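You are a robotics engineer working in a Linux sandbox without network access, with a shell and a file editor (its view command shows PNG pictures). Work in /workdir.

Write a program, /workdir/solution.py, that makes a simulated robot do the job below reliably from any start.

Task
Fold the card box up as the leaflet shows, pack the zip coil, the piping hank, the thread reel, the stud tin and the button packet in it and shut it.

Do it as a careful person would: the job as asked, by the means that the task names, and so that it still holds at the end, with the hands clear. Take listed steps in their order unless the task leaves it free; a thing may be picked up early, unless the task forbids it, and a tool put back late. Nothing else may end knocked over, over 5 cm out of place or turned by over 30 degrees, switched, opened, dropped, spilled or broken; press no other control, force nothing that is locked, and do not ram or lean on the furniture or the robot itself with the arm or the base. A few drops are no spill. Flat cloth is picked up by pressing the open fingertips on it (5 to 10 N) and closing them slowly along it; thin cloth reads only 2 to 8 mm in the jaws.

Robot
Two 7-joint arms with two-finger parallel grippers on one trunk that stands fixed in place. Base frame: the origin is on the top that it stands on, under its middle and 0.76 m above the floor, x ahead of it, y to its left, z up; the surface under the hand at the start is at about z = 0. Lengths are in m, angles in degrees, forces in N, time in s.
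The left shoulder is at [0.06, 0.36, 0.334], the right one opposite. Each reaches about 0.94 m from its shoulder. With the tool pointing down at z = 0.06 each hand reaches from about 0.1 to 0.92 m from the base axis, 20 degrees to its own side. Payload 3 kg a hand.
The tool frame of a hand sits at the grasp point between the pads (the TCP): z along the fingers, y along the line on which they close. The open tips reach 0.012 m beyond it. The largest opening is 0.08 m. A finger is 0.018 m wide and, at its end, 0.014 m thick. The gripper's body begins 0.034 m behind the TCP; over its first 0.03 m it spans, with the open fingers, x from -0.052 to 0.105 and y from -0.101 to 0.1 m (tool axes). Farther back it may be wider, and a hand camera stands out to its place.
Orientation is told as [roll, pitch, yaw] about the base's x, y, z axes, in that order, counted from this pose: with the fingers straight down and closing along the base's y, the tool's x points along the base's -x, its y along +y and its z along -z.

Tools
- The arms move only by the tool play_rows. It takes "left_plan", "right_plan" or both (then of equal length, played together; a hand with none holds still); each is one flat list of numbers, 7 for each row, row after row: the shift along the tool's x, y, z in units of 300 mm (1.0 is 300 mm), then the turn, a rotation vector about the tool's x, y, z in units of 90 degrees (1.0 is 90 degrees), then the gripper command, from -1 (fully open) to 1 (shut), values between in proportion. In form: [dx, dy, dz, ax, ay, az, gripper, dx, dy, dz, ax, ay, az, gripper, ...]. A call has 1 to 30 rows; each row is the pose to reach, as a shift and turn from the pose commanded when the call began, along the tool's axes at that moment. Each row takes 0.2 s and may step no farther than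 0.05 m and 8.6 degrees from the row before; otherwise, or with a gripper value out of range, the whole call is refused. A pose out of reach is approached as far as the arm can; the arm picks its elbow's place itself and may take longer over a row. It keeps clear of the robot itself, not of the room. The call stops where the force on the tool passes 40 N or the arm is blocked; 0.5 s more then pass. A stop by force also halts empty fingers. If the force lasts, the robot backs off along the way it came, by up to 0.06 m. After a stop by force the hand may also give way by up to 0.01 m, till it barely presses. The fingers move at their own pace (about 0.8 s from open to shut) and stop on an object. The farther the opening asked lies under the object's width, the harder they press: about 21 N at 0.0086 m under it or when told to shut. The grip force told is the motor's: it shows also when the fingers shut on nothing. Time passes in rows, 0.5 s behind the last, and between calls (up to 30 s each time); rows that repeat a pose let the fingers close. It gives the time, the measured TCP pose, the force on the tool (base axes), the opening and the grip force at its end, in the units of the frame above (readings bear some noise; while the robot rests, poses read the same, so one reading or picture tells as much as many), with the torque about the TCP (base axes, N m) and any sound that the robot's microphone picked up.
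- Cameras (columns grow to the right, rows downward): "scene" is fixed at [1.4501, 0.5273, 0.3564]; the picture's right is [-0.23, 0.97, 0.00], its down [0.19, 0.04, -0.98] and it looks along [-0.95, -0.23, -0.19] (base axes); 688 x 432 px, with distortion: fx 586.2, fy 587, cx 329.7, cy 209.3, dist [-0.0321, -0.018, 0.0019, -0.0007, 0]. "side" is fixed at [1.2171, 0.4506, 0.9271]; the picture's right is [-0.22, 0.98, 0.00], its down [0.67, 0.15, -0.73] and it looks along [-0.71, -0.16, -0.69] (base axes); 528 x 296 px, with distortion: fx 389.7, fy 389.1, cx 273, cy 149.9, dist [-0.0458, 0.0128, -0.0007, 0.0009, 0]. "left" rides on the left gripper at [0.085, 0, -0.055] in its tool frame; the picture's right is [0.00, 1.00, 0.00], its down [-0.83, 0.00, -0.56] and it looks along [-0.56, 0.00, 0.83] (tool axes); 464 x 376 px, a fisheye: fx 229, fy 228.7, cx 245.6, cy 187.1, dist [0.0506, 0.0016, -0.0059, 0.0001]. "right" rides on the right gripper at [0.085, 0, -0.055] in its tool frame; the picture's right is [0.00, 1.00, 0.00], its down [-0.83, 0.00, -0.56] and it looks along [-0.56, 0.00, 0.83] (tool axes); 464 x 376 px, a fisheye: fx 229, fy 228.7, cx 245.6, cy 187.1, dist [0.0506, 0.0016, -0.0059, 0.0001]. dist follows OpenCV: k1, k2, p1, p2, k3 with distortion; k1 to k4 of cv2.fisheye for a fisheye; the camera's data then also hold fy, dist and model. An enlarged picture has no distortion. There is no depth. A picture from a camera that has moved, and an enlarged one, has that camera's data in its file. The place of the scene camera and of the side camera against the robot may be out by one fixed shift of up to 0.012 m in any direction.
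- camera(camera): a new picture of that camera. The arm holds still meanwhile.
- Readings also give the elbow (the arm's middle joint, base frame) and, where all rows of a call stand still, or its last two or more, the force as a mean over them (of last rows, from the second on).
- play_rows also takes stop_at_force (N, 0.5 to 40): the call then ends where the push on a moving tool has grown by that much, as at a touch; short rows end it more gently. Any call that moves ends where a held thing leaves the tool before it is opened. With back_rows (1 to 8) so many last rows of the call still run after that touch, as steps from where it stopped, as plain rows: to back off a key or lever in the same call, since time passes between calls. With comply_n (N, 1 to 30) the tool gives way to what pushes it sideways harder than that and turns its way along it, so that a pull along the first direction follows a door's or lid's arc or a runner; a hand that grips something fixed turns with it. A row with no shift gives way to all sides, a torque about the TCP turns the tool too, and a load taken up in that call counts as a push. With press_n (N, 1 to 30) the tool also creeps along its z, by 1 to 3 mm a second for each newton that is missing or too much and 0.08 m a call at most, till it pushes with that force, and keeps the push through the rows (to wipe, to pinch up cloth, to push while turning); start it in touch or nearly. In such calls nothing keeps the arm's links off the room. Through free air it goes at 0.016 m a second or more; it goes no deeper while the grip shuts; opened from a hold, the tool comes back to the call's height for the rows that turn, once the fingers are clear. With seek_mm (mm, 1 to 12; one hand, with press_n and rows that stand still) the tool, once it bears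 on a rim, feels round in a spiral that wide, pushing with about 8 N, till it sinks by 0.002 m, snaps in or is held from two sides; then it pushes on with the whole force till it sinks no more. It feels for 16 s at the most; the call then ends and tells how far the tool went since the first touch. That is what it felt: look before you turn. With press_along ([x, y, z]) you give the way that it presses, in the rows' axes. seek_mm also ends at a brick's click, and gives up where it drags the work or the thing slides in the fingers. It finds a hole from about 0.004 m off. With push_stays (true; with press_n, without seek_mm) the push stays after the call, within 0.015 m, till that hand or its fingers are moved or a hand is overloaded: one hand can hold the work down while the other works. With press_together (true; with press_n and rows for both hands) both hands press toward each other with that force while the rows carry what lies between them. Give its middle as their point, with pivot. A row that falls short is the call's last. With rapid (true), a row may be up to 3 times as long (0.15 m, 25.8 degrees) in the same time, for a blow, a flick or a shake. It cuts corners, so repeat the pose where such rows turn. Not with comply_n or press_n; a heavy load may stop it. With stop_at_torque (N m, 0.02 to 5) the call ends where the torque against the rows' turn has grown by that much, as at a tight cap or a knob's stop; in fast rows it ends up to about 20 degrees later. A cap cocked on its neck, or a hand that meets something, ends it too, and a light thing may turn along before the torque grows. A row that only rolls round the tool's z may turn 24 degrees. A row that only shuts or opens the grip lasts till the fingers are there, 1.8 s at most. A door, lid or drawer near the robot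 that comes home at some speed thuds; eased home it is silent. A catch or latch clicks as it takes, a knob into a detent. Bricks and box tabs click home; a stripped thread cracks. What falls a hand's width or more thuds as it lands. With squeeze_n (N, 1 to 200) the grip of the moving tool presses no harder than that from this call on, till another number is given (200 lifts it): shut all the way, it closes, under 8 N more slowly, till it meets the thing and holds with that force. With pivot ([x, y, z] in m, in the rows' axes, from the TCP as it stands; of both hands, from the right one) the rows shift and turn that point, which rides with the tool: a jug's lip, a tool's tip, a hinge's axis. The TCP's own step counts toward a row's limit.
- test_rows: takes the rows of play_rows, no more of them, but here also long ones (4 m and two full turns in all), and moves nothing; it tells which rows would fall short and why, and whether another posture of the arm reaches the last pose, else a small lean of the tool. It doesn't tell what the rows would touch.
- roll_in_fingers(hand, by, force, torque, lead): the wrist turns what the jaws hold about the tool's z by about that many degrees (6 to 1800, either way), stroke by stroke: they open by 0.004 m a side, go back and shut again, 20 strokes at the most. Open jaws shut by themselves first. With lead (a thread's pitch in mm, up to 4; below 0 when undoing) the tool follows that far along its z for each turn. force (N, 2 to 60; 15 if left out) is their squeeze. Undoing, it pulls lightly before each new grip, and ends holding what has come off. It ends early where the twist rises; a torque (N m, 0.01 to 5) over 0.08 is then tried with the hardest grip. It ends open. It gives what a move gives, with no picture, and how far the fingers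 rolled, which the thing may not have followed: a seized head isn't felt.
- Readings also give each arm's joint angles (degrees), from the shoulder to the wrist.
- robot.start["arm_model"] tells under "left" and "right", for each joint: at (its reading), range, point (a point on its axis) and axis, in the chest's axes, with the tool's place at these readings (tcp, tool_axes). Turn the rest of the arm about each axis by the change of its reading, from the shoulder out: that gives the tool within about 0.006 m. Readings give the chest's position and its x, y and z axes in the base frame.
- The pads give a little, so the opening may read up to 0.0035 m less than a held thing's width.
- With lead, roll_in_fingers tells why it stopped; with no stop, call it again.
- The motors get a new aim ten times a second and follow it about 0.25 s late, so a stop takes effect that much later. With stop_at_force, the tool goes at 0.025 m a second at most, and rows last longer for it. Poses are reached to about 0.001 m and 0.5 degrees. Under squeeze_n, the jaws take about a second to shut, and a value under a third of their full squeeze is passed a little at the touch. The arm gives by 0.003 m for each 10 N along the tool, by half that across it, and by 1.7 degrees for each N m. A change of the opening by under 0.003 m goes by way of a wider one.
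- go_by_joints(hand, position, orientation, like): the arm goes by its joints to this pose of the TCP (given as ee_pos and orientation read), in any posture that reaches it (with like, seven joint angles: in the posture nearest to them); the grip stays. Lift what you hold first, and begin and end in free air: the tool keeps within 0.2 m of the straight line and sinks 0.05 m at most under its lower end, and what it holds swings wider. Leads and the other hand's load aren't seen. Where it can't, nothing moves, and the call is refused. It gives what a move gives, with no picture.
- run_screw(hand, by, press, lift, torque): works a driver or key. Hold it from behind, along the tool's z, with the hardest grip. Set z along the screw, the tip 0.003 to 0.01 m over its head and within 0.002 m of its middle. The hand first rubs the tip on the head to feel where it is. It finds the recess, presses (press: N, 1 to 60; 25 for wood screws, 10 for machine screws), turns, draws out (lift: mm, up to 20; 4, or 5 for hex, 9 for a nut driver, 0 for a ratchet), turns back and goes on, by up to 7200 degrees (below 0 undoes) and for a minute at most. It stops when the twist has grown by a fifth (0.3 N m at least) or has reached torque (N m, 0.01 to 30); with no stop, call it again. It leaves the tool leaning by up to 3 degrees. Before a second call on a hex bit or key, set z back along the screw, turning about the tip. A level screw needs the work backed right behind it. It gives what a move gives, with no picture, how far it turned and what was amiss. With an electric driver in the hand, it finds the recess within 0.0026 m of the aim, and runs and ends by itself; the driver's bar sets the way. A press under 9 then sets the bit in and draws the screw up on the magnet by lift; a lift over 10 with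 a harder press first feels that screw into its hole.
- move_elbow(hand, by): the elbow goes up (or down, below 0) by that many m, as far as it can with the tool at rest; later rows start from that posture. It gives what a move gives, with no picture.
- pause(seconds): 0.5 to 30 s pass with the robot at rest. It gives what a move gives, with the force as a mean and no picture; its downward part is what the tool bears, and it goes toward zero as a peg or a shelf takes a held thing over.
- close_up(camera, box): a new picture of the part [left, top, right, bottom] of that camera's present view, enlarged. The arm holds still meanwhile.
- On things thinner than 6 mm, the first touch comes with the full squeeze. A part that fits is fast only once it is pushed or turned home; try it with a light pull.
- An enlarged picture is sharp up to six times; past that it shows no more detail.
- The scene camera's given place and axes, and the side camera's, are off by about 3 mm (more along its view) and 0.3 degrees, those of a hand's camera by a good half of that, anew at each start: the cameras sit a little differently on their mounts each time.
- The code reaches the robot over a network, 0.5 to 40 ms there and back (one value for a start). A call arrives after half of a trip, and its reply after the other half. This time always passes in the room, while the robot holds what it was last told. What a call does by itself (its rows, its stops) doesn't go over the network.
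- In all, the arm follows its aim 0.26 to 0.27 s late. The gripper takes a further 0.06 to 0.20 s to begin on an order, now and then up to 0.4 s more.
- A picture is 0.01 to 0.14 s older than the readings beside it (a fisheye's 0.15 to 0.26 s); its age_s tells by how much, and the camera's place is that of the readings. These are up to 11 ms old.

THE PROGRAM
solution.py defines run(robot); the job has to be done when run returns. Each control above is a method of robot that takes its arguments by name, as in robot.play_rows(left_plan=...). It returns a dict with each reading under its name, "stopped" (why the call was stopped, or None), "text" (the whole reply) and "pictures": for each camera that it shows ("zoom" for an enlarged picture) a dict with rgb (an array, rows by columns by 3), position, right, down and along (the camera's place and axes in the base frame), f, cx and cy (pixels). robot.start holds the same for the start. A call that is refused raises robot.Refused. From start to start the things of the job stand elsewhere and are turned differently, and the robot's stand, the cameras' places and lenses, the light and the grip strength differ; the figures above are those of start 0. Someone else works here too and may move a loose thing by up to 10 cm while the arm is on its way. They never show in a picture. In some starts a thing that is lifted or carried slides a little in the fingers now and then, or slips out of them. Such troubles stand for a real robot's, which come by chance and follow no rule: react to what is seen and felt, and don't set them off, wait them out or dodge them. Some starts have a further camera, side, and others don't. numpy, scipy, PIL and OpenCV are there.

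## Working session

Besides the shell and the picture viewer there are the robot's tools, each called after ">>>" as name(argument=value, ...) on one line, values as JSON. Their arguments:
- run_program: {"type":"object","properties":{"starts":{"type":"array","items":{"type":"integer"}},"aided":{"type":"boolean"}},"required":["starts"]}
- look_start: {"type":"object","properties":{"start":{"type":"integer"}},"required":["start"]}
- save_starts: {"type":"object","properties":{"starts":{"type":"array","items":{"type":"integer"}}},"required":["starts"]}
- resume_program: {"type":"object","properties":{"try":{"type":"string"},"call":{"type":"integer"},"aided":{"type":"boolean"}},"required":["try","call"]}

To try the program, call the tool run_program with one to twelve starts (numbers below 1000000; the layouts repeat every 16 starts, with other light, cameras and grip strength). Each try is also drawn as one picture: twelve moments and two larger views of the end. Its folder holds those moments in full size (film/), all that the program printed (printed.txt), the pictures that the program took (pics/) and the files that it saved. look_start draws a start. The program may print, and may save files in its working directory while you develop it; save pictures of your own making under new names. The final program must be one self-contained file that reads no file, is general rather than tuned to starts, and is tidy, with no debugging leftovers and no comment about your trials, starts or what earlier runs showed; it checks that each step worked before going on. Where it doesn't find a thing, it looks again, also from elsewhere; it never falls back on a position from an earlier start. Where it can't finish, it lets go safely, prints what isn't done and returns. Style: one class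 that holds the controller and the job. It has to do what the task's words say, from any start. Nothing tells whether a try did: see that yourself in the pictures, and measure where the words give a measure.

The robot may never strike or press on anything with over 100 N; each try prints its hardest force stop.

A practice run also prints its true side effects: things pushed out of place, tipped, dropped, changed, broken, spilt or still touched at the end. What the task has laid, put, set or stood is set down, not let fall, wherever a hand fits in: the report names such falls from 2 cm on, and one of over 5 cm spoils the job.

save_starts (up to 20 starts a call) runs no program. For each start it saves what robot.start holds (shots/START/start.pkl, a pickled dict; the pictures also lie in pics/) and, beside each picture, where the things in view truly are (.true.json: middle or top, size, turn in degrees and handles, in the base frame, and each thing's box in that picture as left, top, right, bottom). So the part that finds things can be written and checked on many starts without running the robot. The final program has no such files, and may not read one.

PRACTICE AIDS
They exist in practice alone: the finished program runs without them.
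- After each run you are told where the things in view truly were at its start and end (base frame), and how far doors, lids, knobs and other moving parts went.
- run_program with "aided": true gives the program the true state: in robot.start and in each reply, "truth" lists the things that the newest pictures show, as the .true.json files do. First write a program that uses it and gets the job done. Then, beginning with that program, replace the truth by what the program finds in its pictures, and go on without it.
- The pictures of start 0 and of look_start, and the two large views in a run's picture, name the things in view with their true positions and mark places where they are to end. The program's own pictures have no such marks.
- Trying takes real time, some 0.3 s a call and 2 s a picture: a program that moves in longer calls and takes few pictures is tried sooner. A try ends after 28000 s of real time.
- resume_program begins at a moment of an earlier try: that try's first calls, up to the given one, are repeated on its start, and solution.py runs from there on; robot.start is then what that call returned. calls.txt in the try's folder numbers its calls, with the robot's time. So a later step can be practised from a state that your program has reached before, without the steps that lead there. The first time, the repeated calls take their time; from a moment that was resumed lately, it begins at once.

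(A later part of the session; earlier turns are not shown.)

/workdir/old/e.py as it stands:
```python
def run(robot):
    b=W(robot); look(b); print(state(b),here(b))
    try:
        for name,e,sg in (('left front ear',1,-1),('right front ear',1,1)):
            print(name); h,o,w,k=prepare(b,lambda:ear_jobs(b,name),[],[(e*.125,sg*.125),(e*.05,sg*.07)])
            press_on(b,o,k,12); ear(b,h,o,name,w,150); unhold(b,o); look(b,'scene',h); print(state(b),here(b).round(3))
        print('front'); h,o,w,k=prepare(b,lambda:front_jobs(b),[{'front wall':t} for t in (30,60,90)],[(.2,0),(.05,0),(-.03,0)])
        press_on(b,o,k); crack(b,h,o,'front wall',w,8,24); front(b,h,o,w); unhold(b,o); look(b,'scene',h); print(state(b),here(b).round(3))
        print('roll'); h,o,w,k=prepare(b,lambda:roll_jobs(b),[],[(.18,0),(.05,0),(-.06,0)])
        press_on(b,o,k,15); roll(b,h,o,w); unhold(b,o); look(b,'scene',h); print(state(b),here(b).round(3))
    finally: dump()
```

```bash
cd /workdir && cat src/6_job.py aid.py e.py
```

```text
    # ----------------------------------------------------------------------------------------------------- folding

    def hold_down(self, plan, newtons):
        hand = OTHER[plan["hand"]]
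        point, rotation = self.on_table(*plan["hold"]["poses"][1])
        self.move(hand, dict(point=above(point), rotation=rotation, opening=0), point + Z * 0.015,
                  dict(point=point + Z * 0.002, step=0.005), dict(point=point - Z * newtons / 8000, step=0.0012), squeeze_n=200)
        return self.push(hand, -Z, newtons, 0.0008)

    def poke(self, hand, point, rotation, out, newtons):
        """Sets the fingers against a flap's edge with a force; gives how far the aim then lies from `point`."""
        start = point + out * 0.005
        self.move(hand, dict(point=np.r_[start[:2], self.aim[hand][0][2]], rotation=rotation, opening=0), start + Z * 0.008,
                  dict(point=point + out * 0.004, step=0.003), squeeze_n=200)
        self.move(hand, self.aim[hand][0] + Z * (point - self.pose(hand)[0])[2] - out * 0.005, step=0.0008)
        self.push(hand, -out, newtons, 0.0005)
        return self.aim[hand][0] - point

    def sweep_flap(self, plan, name, angles, newtons):
        """Pokes a flap's edge and takes it through the angles; gives the stops that the hand passed."""
        hand, out = plan["hand"], place_frame(self.place)[0] @ crease(name, self.angles)[2]
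        poses = [self.on_table(*flap_pose(self.angles, name, plan["work"]["style"], angle)) for angle in angles]
        offset = self.poke(hand, *poses[0], out, newtons)
        stops = [dict(point=p + offset * np.interp(a, [64, 90], [1, 0]) - out * np.interp(a - angles[0], [0, 20, 35, 60], [0, 0.0015, 0.0015, 0]),
                      rotation=r) for (p, r), a in zip(poses, angles)]
        self.move(hand, *stops[1:], step=0.012)
        return stops, out

    def fold_flap(self, name, goal, make_job, ahead=()):
        """Breaks a flat flap's crease with a small lift, then gets behind its edge and folds it over."""
        plan = self.stage(make_job, ahead)
        hand, long = plan["hand"], name in CHAINS
        self.hold_down(plan, 25)
        for _ in range(3):
            if edge_height(name, self.angles[name]) > 0.0046:
                break
            _, out = self.sweep_flap(plan, name, np.arange(self.angles[name], 27 if long else 31, 1.5 if long else 3), 11 * (WALL / reach_of(name)) ** 0.45)
            self.move(hand, self.aim[hand][0] + out * (0.02 + 0.1 * reach_of(name) * long), step=0.008)
            self.measure([name], [hand])
        start = self.angles[name]
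        angles = np.r_[np.arange(start, 64, 3.5), np.arange(max(64, start + 3), goal, 6), goal]
        stops, out = self.sweep_flap(plan, name, angles, 6 * (start < 25) * (WALL / reach_of(name)) ** 0.45)
        self.peak(plan)
        back = [stop for stop, angle in zip(stops, angles) if angle > 55][::-2]
        clear = back[-1]["point"] + out * (0.3 * reach_of(name) if long else 0.008)
        self.move(hand, *back, clear, above(clear))
        self.rise(OTHER[hand])
        self.measure([name, *CHAINS.get(name, ())])

    def fold_ear(self, name, goal, ahead=()):
        plan = self.stage(lambda: ear_job(self.angles, name, goal), ahead)
        hand, work = plan["hand"], plan["work"]
        self.hold_down(plan, 18)
        angles = np.r_[np.arange(self.angles[name], goal, 8), goal]
        points = [self.on_table(ear_point(self.angles, name, work["poses"][0][1], work["height"], a))[0] for a in angles]
        start, rotation = self.on_table(*work["poses"][1])
        self.move(hand, dict(point=above(start), rotation=rotation, opening=0), dict(point=start, step=0.025), *points, step=0.03)
        self.peak(plan)
        back = [p for p, a in zip(points, angles) if a > 55][::-2]
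        self.move(hand, *back, above(back[-1]))
        self.rise(OTHER[hand])
        self.measure([name, PANELS[name][0]])

    def roll_front(self):
        plan = self.stage(lambda: roll_job(self.angles))
        hand, along, rotation = plan["hand"], plan["work"]["along"], self.on_table(*plan["work"]["poses"][0])[1]
        self.hold_down(plan, 18)
        path = [dict(point=self.on_table(point)[0], opening=width) for point, width in roll_path(along)]
        self.move(hand, dict(path[0], point=above(path[0]["point"]), rotation=rotation), path[0], step=0.025, squeeze_n=200)
        for part in (path[1:7], path[7:9], path[9:10], path[10:11], path[11:]):
            self.move(hand, *part, step=0.005)
            self.peak(plan)
        for widths in ((0.03, 0.025, 0.02), (0.016, 0.012), (0.008, 0.004, 0)):
            self.play(hand, [(self.on_table(np.array([0.0885 - max(w, 0.01) / 2, along, 0.026]))[0], rotation, w) for w in widths for _ in (0, 1)])
            self.peak(plan)
        self.grip(hand, 0.03, 3)
        self.rise(hand)
        self.rise(OTHER[hand])
        self.measure(["front wall", "wall top", "inner wall"])

    def side_job(self, name, goal):
        spots = [(back, aside, -0.3 * abs(aside) - 0.03 * back) for back in (0.1, 0.135, 0.168) for aside in (0,)]
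        return lambda: flap_job(self.angles, name, goal, (-0.055, 0, 0.055), spots)

    def wing_job(self, name, goal):
        spots = [(back, aside, -0.3 * abs(aside) - 0.03 * back) for back in (0.1, 0.13, 0.16) for aside in (-0.015, 0, 0.015)]
        return lambda: flap_job(self.angles, name, goal, (0,), spots)

    def tuck_job(self, goal):
        spots = [(back, 0, -0.03 * back) for back in (0.09, 0.115, 0.14)]
        return lambda: flap_job(self.angles, "tuck", goal, (-0.05, 0, 0.05), spots)

    def wall_job(self, name, goal):
        backs = (0.125, 0.145, 0.16)
        spots = [(back, aside, -0.2 * abs(aside) - 0.1 * (back - 0.1)) for back in backs for aside in (-0.02, 0, 0.02)]
        return lambda: flap_job(self.angles, name, goal, (-0.055, 0, 0.055), spots)


import json, time
NAMES = {n: 'card box ' + n.replace('wing', 'lid wing') for n in PANELS}
class Aided(BoxPacker):
    def __init__(s, robot):
        s.T = {}; s.log = []; s.t0 = time.process_time(); super().__init__(robot); s.note(robot.start); s.table_edge = .43; s.set_tray((.68, .25), 0)
    def note(s, r):
        s.log.append({k: v for k, v in r.items() if k.startswith(('left_', 'right_')) or k == 'time'})
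        tr = r.get('truth')
        for t in (tr['things'] if isinstance(tr, dict) else tr or []): s.T[t['name']] = t
        for l in r.get('text', '').split('\n'):
            if 'out of reach' in l or 'heard' in l or 'sound' in l: print('!!', l[:170])
        if r.get('stopped'): print('STOP', r['stopped'][:110])
    def call(s, control, **k):
        try: r = super().call(control, **k)
        except s.robot.Refused as e: print('REFUSED', control, str(e)[:80]); raise
        s.note(r); return r
    def set_tray(s, c, yaw): s.tray = (turn(Z, yaw), np.array([*c[:2], 0.]), np.array([-.08, -.135, -.05]), np.array([.08, .135, .033]))
    def set_leaf(s, c, yaw):
        a = np.radians(yaw); e = np.array([np.cos(a), np.sin(a), 0]); n = np.array([np.sin(a), -np.cos(a), 0]); up = Z*np.cos(.52)-n*np.sin(.52); o = np.array([*c[:2], 0])+n*.0965
        s.leaflet = (np.stack([e, up, np.cross(e, up)], 1), o, np.array([-.21, 0, -.004]), np.array([.21, .305, .004]))
        s.leaflet_foot = (np.stack([e, -n, Z], 1), o, np.array([-.21, 0, -1]), np.array([.21, .19, 1]))
    def truth(s):
        b = s.T['card box']; yaw = b['yaw']-90; ref = 0 if s.place is None else s.place[2]
        A = {n: s.T[m]['now'] for n in PANELS for m in (NAMES[n], NAMES[n]+' flap') if m in s.T and 'now' in s.T[m]}
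        return np.array([*b['centre'][:2], (yaw-ref+180) % 360-180+ref]), A
    def update(s):
        if 'leaflet' in s.T: s.set_leaf(s.T['leaflet']['centre'], s.T['leaflet']['yaw'])
        if 'notions tray' in s.T: s.set_tray(s.T['notions tray']['centre'], s.T['notions tray']['yaw'])
        s.place, A = s.truth(); s.angles.update(A)
    def look(s, *cams):
        for c in cams or ('scene',): s.call('camera', camera=c)
    def state(s, A=None): return ' '.join('%s:%.0f' % (''.join(w[0] for w in n.split()).upper() if ' ' in n else n, a) for n, a in (A or s.angles).items() if abs(a) > 1)
    def locate_box(s): s.look(); s.update(); print('   at', s.place.round(3))
    def confirm_place(s): return True
    def measure(s, names, hands=('scene',)): s.look(*hands); s.update(); print('   t=%.0f cpu=%.0f' % (s.readings['time'], time.process_time()-s.t0), s.state(), s.place.round(3))
    def peak(s, plan):
        s.look(plan['hand']); F = place_frame(s.place)[0].T; h = plan['hand']
        print('   peak F', (F@s.force(h)).round(1), 'H', (F@s.force(OTHER[h])).round(1), 'w', s.readings[h+'_grip_width'], s.state(s.truth()[1]))
    def stage(s, *a):
        p = super().stage(*a); ori = lambda R: Rotation.from_matrix(R@DOWN).as_euler('xyz', degrees=True).round()
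        print('  %s works, clear %.3f' % (p['hand'], p['clear']), ori(p['work']['poses'][1][1]), *(('hold', p['hold']['poses'][1][0].round(3), ori(p['hold']['poses'][1][1])) if p['hold'] else ())); return p
    def slide_box(s, way): print('  slide', way[0].round(3), '->', way[-1].round(3), 'cpu=%.0f' % (time.process_time()-s.t0)); super().slide_box(way)
def run(robot):
    b = Aided(robot)
    try: b.locate_box(); print(b.state()); job(b)
    finally: json.dump(b.log, open('log.json', 'w'), default=list)
def job(b):
    for n in ('left side', 'right side'):
        if b.angles[n] < 55: print(n); b.fold_flap(n, 148, b.side_job(n, 148), [b.side_job('right side', 148)] if n == 'left side' else [])
    for n in ('left front ear', 'right front ear'):
        if b.angles[n] < 55: print(n); b.fold_ear(n, 150, [lambda: ear_job(b.angles, 'right front ear', 150)] if n[0] == 'l' else [])
    if b.angles['front wall'] < 30: print('front'); b.fold_flap('front wall', 185, b.wall_job('front wall', 185), [lambda: roll_job(b.angles)])
    if b.angles['inner wall'] < 80: print('roll'); b.roll_front()
    if not FULL: return
    for n in ('left back ear', 'right back ear'): print(n); b.fold_ear(n, 150)
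    for n in ('left wing', 'right wing'): print(n); b.fold_flap(n, 170, b.wing_job(n, 170))
    print('tuck'); b.fold_flap('tuck', 170, b.tuck_job(170))
    print('back'); b.fold_flap('back wall', 140, b.wall_job('back wall', 140))
FULL = False
```

```bash
cd /workdir && for s in 0 4 9; do echo "== $s"; cat runs/042_start$s/printed.txt; done; ls runs/042_start0 runs/042_start0/pics | head -80
```

```text
== 0
   at [ 0.252  0.255 -3.   ]

left side
  right works, clear 0.012 [ 0.  0. 90.] hold [0.055 0.066 0.018] [ 0. 35. 45.]
   t=22 cpu=2 LS:4 [ 0.254  0.257 -3.   ]
   t=31 cpu=2 LS:8 [ 0.254  0.258 -3.   ]
   peak F [-2.5 -8.5  9.8] H [-1.5  6.2 21.2] w 0.0 LS:143 LFE:-18 LBE:-18
   t=48 cpu=3 LS:74 LFE:-5 LBE:-5 [ 0.254  0.258 -3.   ]
right side
  slide [ 0.254  0.258 -3.   ] -> [ 0.27  0.37 -6.  ] cpu=8
   at [ 0.269  0.361 -6.   ]
  left works, clear 0.015 [-15.   0. -90.] hold [ 0.055 -0.062  0.018] [  0. -20.  90.]
   t=95 cpu=10 LS:74 LFE:-5 LBE:-5 RS:9 [ 0.271  0.362 -6.   ]
   peak F [-3.2  3.5  8.3] H [-3.8 -6.7 24.6] w 0.0 LS:74 LFE:-5 LBE:-5 RS:139 RFE:-7 RBE:-7
   t=111 cpu=10 LS:74 LFE:-5 LBE:-5 RS:71 [ 0.272  0.361 -6.   ]
left front ear
  slide [ 0.272  0.361 -6.   ] -> [  0.345   0.25  -96.   ] cpu=13
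   at [  0.336   0.252 -96.   ]
  right works, clear 0.016 [  0.   0. 180.] hold [-0.113 -0.004  0.018] [  0. -20. -60.]
STOP stopped in row 19 (left hand): the force on the tool passed its limit at 40 N (the readings are from after the
   peak F [ 1.8 -1.3  0.8] H [ 0.  -0.1 -1.1] w 0.0 WT:1 IW:1 LS:95 LFE:14 LBE:-39 RS:70
   t=150 cpu=14 WT:1 IW:1 LS:82 LFE:7 LBE:-39 RS:70 [  0.381   0.293 -91.   ]
right front ear
  slide [  0.381   0.293 -91.   ] -> [  0.345   0.25  -96.   ] cpu=19
   at [  0.34    0.251 -96.   ]
  right works, clear 0.017 [  0. -30. 180.] hold [-0.113 -0.004  0.018] [  0. -20. -60.]
STOP stopped in row 17 (right hand): the force on the tool passed its limit at 40 N (the readings are from after th
   peak F [ 0.3  0.4 -0.6] H [-0.  -0.8  0.6] w 0.0 LS:82 LFE:7 LBE:-38 RS:78 RFE:13 RBE:-1
   t=183 cpu=20 LS:78 LFE:7 LBE:-37 RS:71 RFE:12 RBE:-2 [   0.301    0.293 -107.   ]
front
  right works, clear 0.012 [  0.   0. 180.] hold [-0.07  -0.003  0.018] [  0. -20. -45.]
STOP stopped in row 2 (left hand): the force on the tool passed its limit at 40 N (the readings are from after the 
   t=204 cpu=22 IW:4 LS:79 LFE:7 LBE:-38 RS:71 RFE:12 RBE:-2 [   0.303    0.294 -107.   ]
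   t=222 cpu=22 WT:2 IW:6 LS:74 LFE:7 LBE:-37 RS:70 RFE:12 RBE:-1 [   0.306    0.307 -107.   ]
   t=240 cpu=23 IW:5 LS:61 LFE:9 LBE:-37 RS:70 RFE:11 RBE:-1 [   0.31    0.32 -107.  ]
   peak F [ 0.1 -0.5 -0.8] H [0.4 0.2 2.1] w 0.0 WT:3 IW:7 LS:61 LFE:7 LBE:-37 RS:70 RFE:11 RBE:-1
   t=264 cpu=23 WT:3 IW:7 LS:61 LFE:7 LBE:-37 RS:70 RFE:11 RBE:-1 [   0.312    0.326 -107.   ]
roll
  slide [   0.312    0.326 -107.   ] -> [  0.33    0.295 -96.   ] cpu=26
   at [  0.341   0.295 -96.   ]
  right works, clear 0.018 [ 0.  0. 90.] hold [-0.111 -0.     0.018] [  0. -20.   0.]
   peak F [-0.2  0.8 -0.6] H [ 1.  -3.1 18.7] w 0.05 WT:3 IW:7 LS:73 LFE:7 LBE:-17 RS:71 RFE:11 RBE:-1
   peak F [0.7 0.6 0.4] H [-0.4 -3.3 18.5] w 0.0447 WT:3 IW:7 LS:73 LFE:7 LBE:-17 RS:71 RFE:11 RBE:-1
   peak F [ 0.9 -0.7 -0.7] H [ 1.  -3.8 18. ] w 0.042 WT:3 IW:7 LS:73 LFE:7 LBE:-17 RS:71 RFE:11 RBE:-1
   peak F [ 0.2  0.2 -0.9] H [-0.1 -4.1 17.9] w 0.0389 WT:3 IW:7 LS:73 LFE:7 LBE:-17 RS:71 RFE:11 RBE:-1
   peak F [ 0.1 -0.4 -0.1] H [ 0.1 -3.8 17.6] w 0.0348 WT:3 IW:7 LS:73 LFE:7 LBE:-17 RS:71 RFE:11 RBE:-1
   peak F [ 0.6  0.4 -0.3] H [-0.4 -4.3 17.4] w 0.0195 WT:3 IW:7 LS:73 LFE:7 LBE:-17 RS:71 RFE:11 RBE:-1
   peak F [-0.2 -0.3 -0.4] H [ 1.  -3.1 17.3] w 0.0118 WT:3 IW:7 LS:73 LFE:7 LBE:-17 RS:71 RFE:11 RBE:-1
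   peak F [-0.7  1.1  0.1] H [ 0.4 -3.5 18. ] w 0.0001 WT:3 IW:7 LS:73 LFE:7 LBE:-17 RS:71 RFE:11 RBE:-1
   t=316 cpu=26 WT:3 IW:7 LS:73 LFE:7 LBE:-18 RS:71 RFE:11 RBE:-1 [  0.341   0.295 -96.   ]
== 4
   at [ 0.279  0.179 22.   ]

left side
  right works, clear 0.006 [-8.  0. 90.] hold [0.055 0.066 0.018] [ 0. 35. 45.]
   t=24 cpu=2 LS:9 [ 0.279  0.18  22.   ]
   peak F [-3.  -8.   5.7] H [-3.8  3.6 27.1] w 0.0 LS:140 LFE:-9 LBE:-9
   t=40 cpu=2 LS:71 [ 0.28  0.18 23.  ]
right side
  slide [ 0.28  0.18 23.  ] -> [  0.285   0.19  -48.   ] cpu=9
   at [  0.276   0.184 -48.   ]
  left works, clear 0.018 [ -8.   0. -90.] hold [ 0.    -0.062  0.018] [  0. -20.  90.]
   t=91 cpu=11 LS:71 RS:9 [  0.276   0.184 -48.   ]
   peak F [-2.9  2.9 12.7] H [ 3.  -4.7 27. ] w 0.0 LS:71 RS:141 RFE:-11 RBE:-11
   t=108 cpu=12 LS:71 RS:71 [  0.276   0.184 -48.   ]
left front ear
  slide [  0.276   0.184 -48.   ] -> [  0.345   0.22  -84.   ] cpu=14
   at [  0.336   0.219 -84.   ]
  right works, clear 0.015 [   0.    0. -135.] hold [-0.113 -0.004  0.018] [  0.  20. 120.]
STOP stopped in row 20 (left hand): the force on the tool passed its limit at 40 N (the readings are from after the
   peak F [ 0.7 -0.4  1.5] H [-3.4  2.  24.2] w 0.0 WT:1 IW:1 LS:80 LFE:16 RS:70
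STOP stopped in row 1 (left hand): the force on the tool passed its limit at 40 N (the readings are from after the 
   t=143 cpu=15 WT:1 IW:1 LS:75 LFE:15 RS:70 [  0.364   0.265 -77.   ]
right front ear
  slide [  0.364   0.265 -77.   ] -> [  0.255   0.175 -30.   ] cpu=18
   at [  0.257   0.166 -30.   ]
  left works, clear 0.018 [ 0. 15.  0.] hold [-0.115 -0.07   0.015] [  0.   0. 120.]
   peak F [ 1.3 -1.   0.7] H [ 1.3 -5.5 20.7] w 0.0 WT:1 IW:1 LS:71 LFE:10 RS:68 RFE:151
   t=187 cpu=20 WT:1 IW:1 LS:71 LFE:10 RS:66 RFE:77 [  0.257   0.165 -31.   ]
front
  left works, clear 0.014 [  0.   0. 180.] hold [-0.074 -0.     0.015] [  0.   0. 135.]
   t=218 cpu=24 LS:55 LFE:10 RS:66 RFE:77 [  0.257   0.167 -31.   ]
   t=228 cpu=24 LS:55 LFE:10 RS:66 RFE:77 [  0.257   0.167 -31.   ]
   t=239 cpu=24 LS:55 LFE:10 RS:66 RFE:77 [  0.257   0.168 -31.   ]
   peak F [ 0.1 -0.1  0.4] H [-3.3 -1.4 20.5] w 0.0 LS:55 LFE:11 RS:66 RFE:77
   t=260 cpu=25 LS:55 LFE:11 RS:66 RFE:77 [  0.257   0.167 -31.   ]
roll
  slide [  0.257   0.167 -31.   ] -> [ 0.27  0.13 -6.  ] cpu=28
   at [ 0.272  0.143 -6.   ]
  left works, clear 0.011 [  0.   0. -90.] hold [-0.17  -0.     0.015] [  0.   0. 135.]
   peak F [-0.6  0.1  1.6] H [ 0.9 -6.4 15.2] w 0.0501 LS:55 LFE:11 RS:72 RFE:77
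   peak F [ 0.3 -0.2  0. ] H [ 0.5 -3.  15.7] w 0.0451 LS:55 LFE:11 RS:72 RFE:77
   peak F [-0.8  1.1  0.3] H [ 1.4 -3.7 14.4] w 0.0416 LS:55 LFE:11 RS:72 RFE:77
   peak F [ 0.2 -0.6 -0.4] H [ 0.8 -2.3 14.7] w 0.0388 LS:55 LFE:11 RS:72 RFE:77
   peak F [-0.6  0.6  0.4] H [-0.  -2.5 14.8] w 0.0349 LS:55 LFE:11 RS:72 RFE:77
   peak F [-0.3 -0.6  0. ] H [ 0.4 -1.5 14.8] w 0.0199 LS:55 LFE:11 RS:72 RFE:77
   peak F [ 0.3 -0.1  0.5] H [ 0.8 -2.6 14. ] w 0.012 LS:55 LFE:11 RS:72 RFE:77
   peak F [-0.3 -0.1 -0.7] H [ 0.8 -3.  14.4] w 0.0 LS:55 LFE:11 RS:72 RFE:77
   t=322 cpu=29 LS:55 LFE:11 RS:72 RFE:77 [ 0.272  0.143 -6.   ]
== 9
   at [ 0.23   0.189 -1.   ]

left side
  slide [ 0.23   0.189 -1.   ] -> [  0.255   0.19  -36.   ] cpu=11
STOP stopped in row 7 (right hand): the held thing left the tool; the commanded pose is now the measured one
   at [  0.245   0.191 -20.   ]
  right works, clear 0.018 [ 0.  0. 90.] hold [-0.     0.066  0.018] [ 0. 35. 45.]
   t=49 cpu=13 LS:8 [  0.247   0.193 -20.   ]
   peak F [-0.9 -4.7 10.2] H [-2.7  6.7 22.5] w 0.0 LS:142 LFE:-15 LBE:-15
   t=67 cpu=13 LS:74 LFE:-3 LBE:-3 [  0.247   0.193 -20.   ]
right side
  left works, clear 0.018 [-15.   0. -90.] hold [ 0.055 -0.062  0.018] [  0. -20.  90.]
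   t=91 cpu=15 LS:74 LFE:-3 LBE:-3 RS:11 [  0.247   0.194 -20.   ]
   peak F [-3.7  2.   8.7] H [ 3.  -3.9 24.9] w 0.0001 LS:74 LFE:-3 LBE:-3 RS:141 RFE:-12 RBE:-35
   t=107 cpu=15 LS:74 LFE:-3 LBE:-3 RS:73 RFE:-2 RBE:-15 [  0.248   0.194 -21.   ]
left front ear
  slide [  0.248   0.194 -21.   ] -> [  0.345   0.22  -84.   ] cpu=18
   at [  0.337   0.22  -84.   ]
  right works, clear 0.012 [ 0.  0. 45.] hold [-0.113 -0.004  0.018] [  0. -20. -60.]
STOP stopped in row 21 (right hand): the force on the tool passed its limit at 40 N (the readings are from after th
   peak F [-0.7  0.3  1.1] H [-0.8  0.4  1.2] w 0.0005 IW:1 LS:94 LFE:24 LBE:-20 RS:72 RFE:-2 RBE:-10
   t=143 cpu=19 IW:1 LS:76 LFE:14 LBE:-20 RS:72 RFE:-2 RBE:-10 [  0.366   0.28  -81.   ]
right front ear
  slide [  0.366   0.28  -81.   ] -> [0.27 0.13 0.  ] cpu=23
   at [  0.238   0.171 -28.   ]
   at [0.27  0.142 0.   ]
  left works, clear 0.014 [   0.    0. -135.] hold [-0.113  0.004  0.018] [   0.   20. -120.]
STOP stopped in row 24 (right hand): the force on the tool passed its limit at 40 N (the readings are from after th
   peak F [ 0.7  0.3 -0.1] H [ 0.8 -3.4  7.3] w 0.0001 WT:1 IW:1 LS:73 LFE:14 LBE:-4 RS:81 RFE:63 RBE:-17
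   t=202 cpu=26 WT:1 IW:1 LS:73 LFE:14 LBE:-4 RS:75 RFE:46 RBE:-17 [0.234 0.135 2.   ]
front
  left works, clear 0.014 [  0.   0. 180.] hold [-0.074  0.     0.015] [   0.    0. -135.]
   t=228 cpu=29 LS:57 LFE:22 LBE:-4 RS:74 RFE:46 RBE:-15 [0.233 0.136 2.   ]
   t=239 cpu=29 LS:57 LFE:21 LBE:-4 RS:74 RFE:46 RBE:-15 [0.233 0.137 2.   ]
   t=250 cpu=29 LS:57 LFE:21 LBE:-4 RS:73 RFE:46 RBE:-15 [0.233 0.137 2.   ]
   peak F [ 0.1  0.6 -0.4] H [-4.2 -1.4 24.1] w 0.0001 LS:57 LFE:13 LBE:-4 RS:73 RFE:46 RBE:-15
   t=269 cpu=29 LS:57 LFE:13 LBE:-4 RS:73 RFE:46 RBE:-15 [0.233 0.137 2.   ]
roll
  slide [0.233 0.137 2.   ] -> [ 0.33   0.385 60.   ] cpu=32
   at [ 0.345  0.376 60.   ]
  left works, clear 0.018 [  0.   0. -90.] hold [-0.17   0.     0.015] [0. 0. 0.]
   peak F [ 0.3  0.1 -0.4] H [-5.2 -2.6 19.2] w 0.0494 LS:74 LFE:13 LBE:-4 RS:72 RFE:46 RBE:-14
   peak F [ 0.7 -0.4 -0.2] H [-3.  -2.  18.4] w 0.045 LS:74 LFE:13 LBE:-4 RS:72 RFE:46 RBE:-14
   peak F [-0.2  0.3  0. ] H [-3.7 -1.8 18. ] w 0.0417 LS:74 LFE:13 LBE:-4 RS:72 RFE:46 RBE:-14
   peak F [-0.1  0.8 -0.6] H [-2.9 -2.2 16.3] w 0.0389 LS:74 LFE:13 LBE:-4 RS:72 RFE:46 RBE:-14
   peak F [0.1 0.3 0.6] H [-3.9 -2.4 18.3] w 0.0349 LS:74 LFE:13 LBE:-4 RS:72 RFE:46 RBE:-14
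   peak F [ 0.4 -0.1 -0.3] H [-4.4 -2.1 18.6] w 0.0196 LS:74 LFE:13 LBE:-4 RS:72 RFE:46 RBE:-14
   peak F [-0.4  0.5  0. ] H [-4.2 -1.5 17.8] w 0.0119 LS:74 LFE:13 LBE:-4 RS:72 RFE:46 RBE:-14
   peak F [-1.2  0.2  0.1] H [-3.6 -2.  18.3] w 0.0001 LS:74 LFE:13 LBE:-4 RS:72 RFE:46 RBE:-14
   t=334 cpu=33 LS:74 LFE:13 LBE:-4 RS:72 RFE:46 RBE:-14 [ 0.345  0.377 60.   ]
runs/042_start0:
calls.txt
film
film.png
log.json
pics
printed.txt
solution.py

runs/042_start0/pics:
000_left.json
000_left.png
000_right.json
000_right.png
000_scene.json
000_scene.png
000_side.json
000_side.png
001_scene.json
001_scene.png
014_right.json
014_right.png
023_right.json
023_right.png
031_right.json
031_right.png
035_scene.json
035_scene.png
047_scene.json
047_scene.png
065_left.json
065_left.png
072_left.json
072_left.png
075_scene.json
075_scene.png
085_scene.json
085_scene.png
093_right.json
093_right.png
097_scene.json
097_scene.png
106_scene.json
106_scene.png
113_right.json
113_right.png
116_scene.json
116_scene.png
129_right.json
129_right.png
141_right.json
141_right.png
154_right.json
154_right.png
166_right.json
166_right.png
169_scene.json
169_scene.png
179_scene.json
179_scene.png
187_right.json
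187_right.png
189_right.json
189_right.png
191_right.json
191_right.png
193_right.json
193_right.png
195_right.json
195_right.png
197_right.json
197_right.png
199_right.json
199_right.png
201_right.json
201_right.png
205_scene.json
205_scene.png
```

```bash
cd /workdir && cat mont.py cam.py; cat runs/042_start0/calls.txt | head -120
```

```text
import sys,glob
from PIL import Image,ImageDraw
def mont(fs,out,cols=3,scale=1.0):
    ims=[Image.open(f).convert('RGB') for f in fs]
    ims=[m.resize((int(m.width*scale),int(m.height*scale)),Image.LANCZOS) for m in ims]
    w=max(m.width for m in ims);h=max(m.height for m in ims)
    W=Image.new('RGB',(w*cols,h*((len(ims)+cols-1)//cols)))
    for i,m in enumerate(ims):
        ImageDraw.Draw(m).text((3,3),fs[i].split('/')[-1][:-4],fill=(255,255,0))
        W.paste(m,((i%cols)*w,(i//cols)*h))
    W.save(out)
if __name__=='__main__':
    mont(sys.argv[3:],'w/m.png',int(sys.argv[1]),float(sys.argv[2]))
import numpy as np, cv2, json, glob
from PIL import Image
def load(f):
    d=json.load(open(f[:-4]+'.json')); d={k:(np.array(v) if isinstance(v,list) else v) for k,v in d.items()}
    d['rgb']=np.array(Image.open(f).convert('RGB')); return d
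def project(pic,P):
    d=np.asarray(P,float)-pic['position']
    x,y,z=d@pic['right'],d@pic['down'],d@pic['along']
    k=pic.get('dist')
    if pic.get('model')=='fisheye':
        r=np.hypot(x,y)+1e-12; t=np.arctan2(r,z); t2=t*t
        s=t*(1+t2*(k[0]+t2*(k[1]+t2*(k[2]+t2*k[3]))))/r; a,b=x*s,y*s
    else:
        z=np.maximum(z,1e-6); a,b=x/z,y/z
        if k is not None:
            r2=np.minimum(a*a+b*b,2); g=1+r2*(k[0]+r2*(k[1]+r2*k[4]))
            a,b=a*g+2*k[2]*a*b+k[3]*(r2+2*a*a),b*g+k[2]*(r2+2*b*b)+2*k[3]*a*b
    return np.stack([pic['f']*a+pic['cx'],pic.get('fy',pic['f'])*b+pic['cy']],-1)
def ortho(pic,c,yaw,us,vs,z):
    a=np.radians(yaw);U,V=np.meshgrid(us,vs)
    P=np.stack([c[0]+U*np.cos(a)-V*np.sin(a),c[1]+U*np.sin(a)+V*np.cos(a),np.full_like(U,z)],-1)
    px=project(pic,P).astype(np.float32)
    h,w=pic['rgb'].shape[:2]
    ok=(px[...,0]>=0)&(px[...,0]<w-1)&(px[...,1]>=0)&(px[...,1]<h-1)
    return cv2.remap(pic['rgb'],px[...,0],px[...,1],cv2.INTER_LINEAR),ok
1 0.5 s camera
2 4.2 s go_by_joints
3 6.5 s go_by_joints
4 10.3 s play_rows
5 11.8 s play_rows
6 13.8 s play_rows
7 15.7 s play_rows
8 17.8 s play_rows
9 20.3 s play_rows
10 21.5 s play_rows
11 21.5 s camera
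12 23.1 s play_rows
13 25.0 s play_rows
14 26.7 s play_rows
15 27.9 s play_rows
16 30.0 s play_rows
17 31.1 s play_rows
18 31.1 s camera
19 32.7 s play_rows
20 34.7 s play_rows
21 36.0 s play_rows
22 42.5 s play_rows
23 43.3 s play_rows
24 43.3 s camera
25 46.2 s play_rows
26 47.9 s play_rows
27 48.0 s camera
28 55.6 s go_by_joints
29 58.3 s go_by_joints
30 59.4 s play_rows
31 60.7 s play_rows
32 63.5 s play_rows
33 66.4 s play_rows
34 67.9 s play_rows
35 69.7 s play_rows
36 69.7 s camera
37 72.7 s go_by_joints
38 75.0 s go_by_joints
39 77.2 s go_by_joints
40 80.5 s play_rows
41 82.0 s play_rows
42 83.6 s play_rows
43 84.9 s play_rows
44 85.8 s play_rows
45 87.8 s play_rows
46 89.7 s play_rows
47 91.2 s play_rows
48 93.8 s play_rows
49 94.9 s play_rows
50 94.9 s camera
51 96.5 s play_rows
52 98.4 s play_rows
53 99.7 s play_rows
54 106.3 s play_rows
55 106.3 s camera
56 109.2 s play_rows
57 111.3 s play_rows
58 111.3 s camera
59 117.5 s go_by_joints
60 118.8 s play_rows
61 120.2 s play_rows
62 122.9 s play_rows
63 129.2 s play_rows
64 130.8 s play_rows
65 132.3 s play_rows
66 132.3 s camera
67 134.5 s go_by_joints
68 136.5 s go_by_joints
69 139.3 s play_rows
70 140.4 s play_rows
71 141.3 s play_rows
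72 145.9 s play_rows
73 145.9 s camera
74 148.4 s play_rows
75 150.2 s play_rows
76 150.2 s camera
77 156.2 s go_by_joints
78 157.3 s play_rows
79 158.6 s play_rows
80 161.5 s play_rows
81 163.7 s play_rows
82 165.2 s play_rows
83 166.3 s play_rows
84 166.3 s camera
85 168.2 s go_by_joints
86 170.2 s go_by_joints
87 173.0 s play_rows
88 174.5 s play_rows
89 178.8 s play_rows
90 178.8 s camera
91 181.3 s play_rows
92 183.0 s play_rows
93 183.0 s camera
94 186.5 s go_by_joints
95 188.7 s go_by_joints
96 191.6 s play_rows
97 193.1 s play_rows
98 194.1 s play_rows
99 196.0 s play_rows
100 198.0 s play_rows
101 199.7 s play_rows
102 203.6 s play_rows
103 204.5 s play_rows
104 204.5 s camera
105 206.1 s play_rows
106 208.0 s play_rows
107 209.5 s play_rows
108 210.9 s play_rows
109 212.4 s play_rows
110 213.9 s play_rows
111 215.2 s play_rows
112 217.0 s play_rows
113 220.9 s play_rows
114 222.2 s play_rows
115 222.2 s camera
116 224.0 s play_rows
117 225.9 s play_rows
118 227.7 s play_rows
119 229.0 s play_rows
120 230.5 s play_rows
```

```bash
cd /workdir && python3 mont.py 3 0.9 runs/042_start0/pics/{085_scene,093_right,097_scene,113_right}.png runs/042_start4/pics/0{7,8,9}*.png | head; ls runs/042_start4/pics/*.png | tr '\n' ' '
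```

```text
runs/042_start4/pics/000_left.png runs/042_start4/pics/000_right.png runs/042_start4/pics/000_scene.png runs/042_start4/pics/000_side.png runs/042_start4/pics/001_scene.png runs/042_start4/pics/017_right.png runs/042_start4/pics/023_right.png runs/042_start4/pics/026_scene.png runs/042_start4/pics/037_scene.png runs/042_start4/pics/054_left.png runs/042_start4/pics/061_left.png runs/042_start4/pics/064_scene.png runs/042_start4/pics/076_scene.png runs/042_start4/pics/083_right.png runs/042_start4/pics/087_scene.png runs/042_start4/pics/099_scene.png runs/042_start4/pics/107_left.png runs/042_start4/pics/111_scene.png runs/042_start4/pics/126_left.png runs/042_start4/pics/133_left.png runs/042_start4/pics/140_left.png runs/042_start4/pics/147_left.png runs/042_start4/pics/150_scene.png runs/042_start4/pics/163_scene.png runs/042_start4/pics/173_left.png runs/042_start4/pics/175_left.png runs/042_start4/pics/177_left.png runs/042_start4/pics/179_left.png runs/042_start4/pics/181_left.png runs/042_start4/pics/183_left.png runs/042_start4/pics/185_left.png runs/042_start4/pics/188_left.png runs/042_start4/pics/192_scene.png 
```

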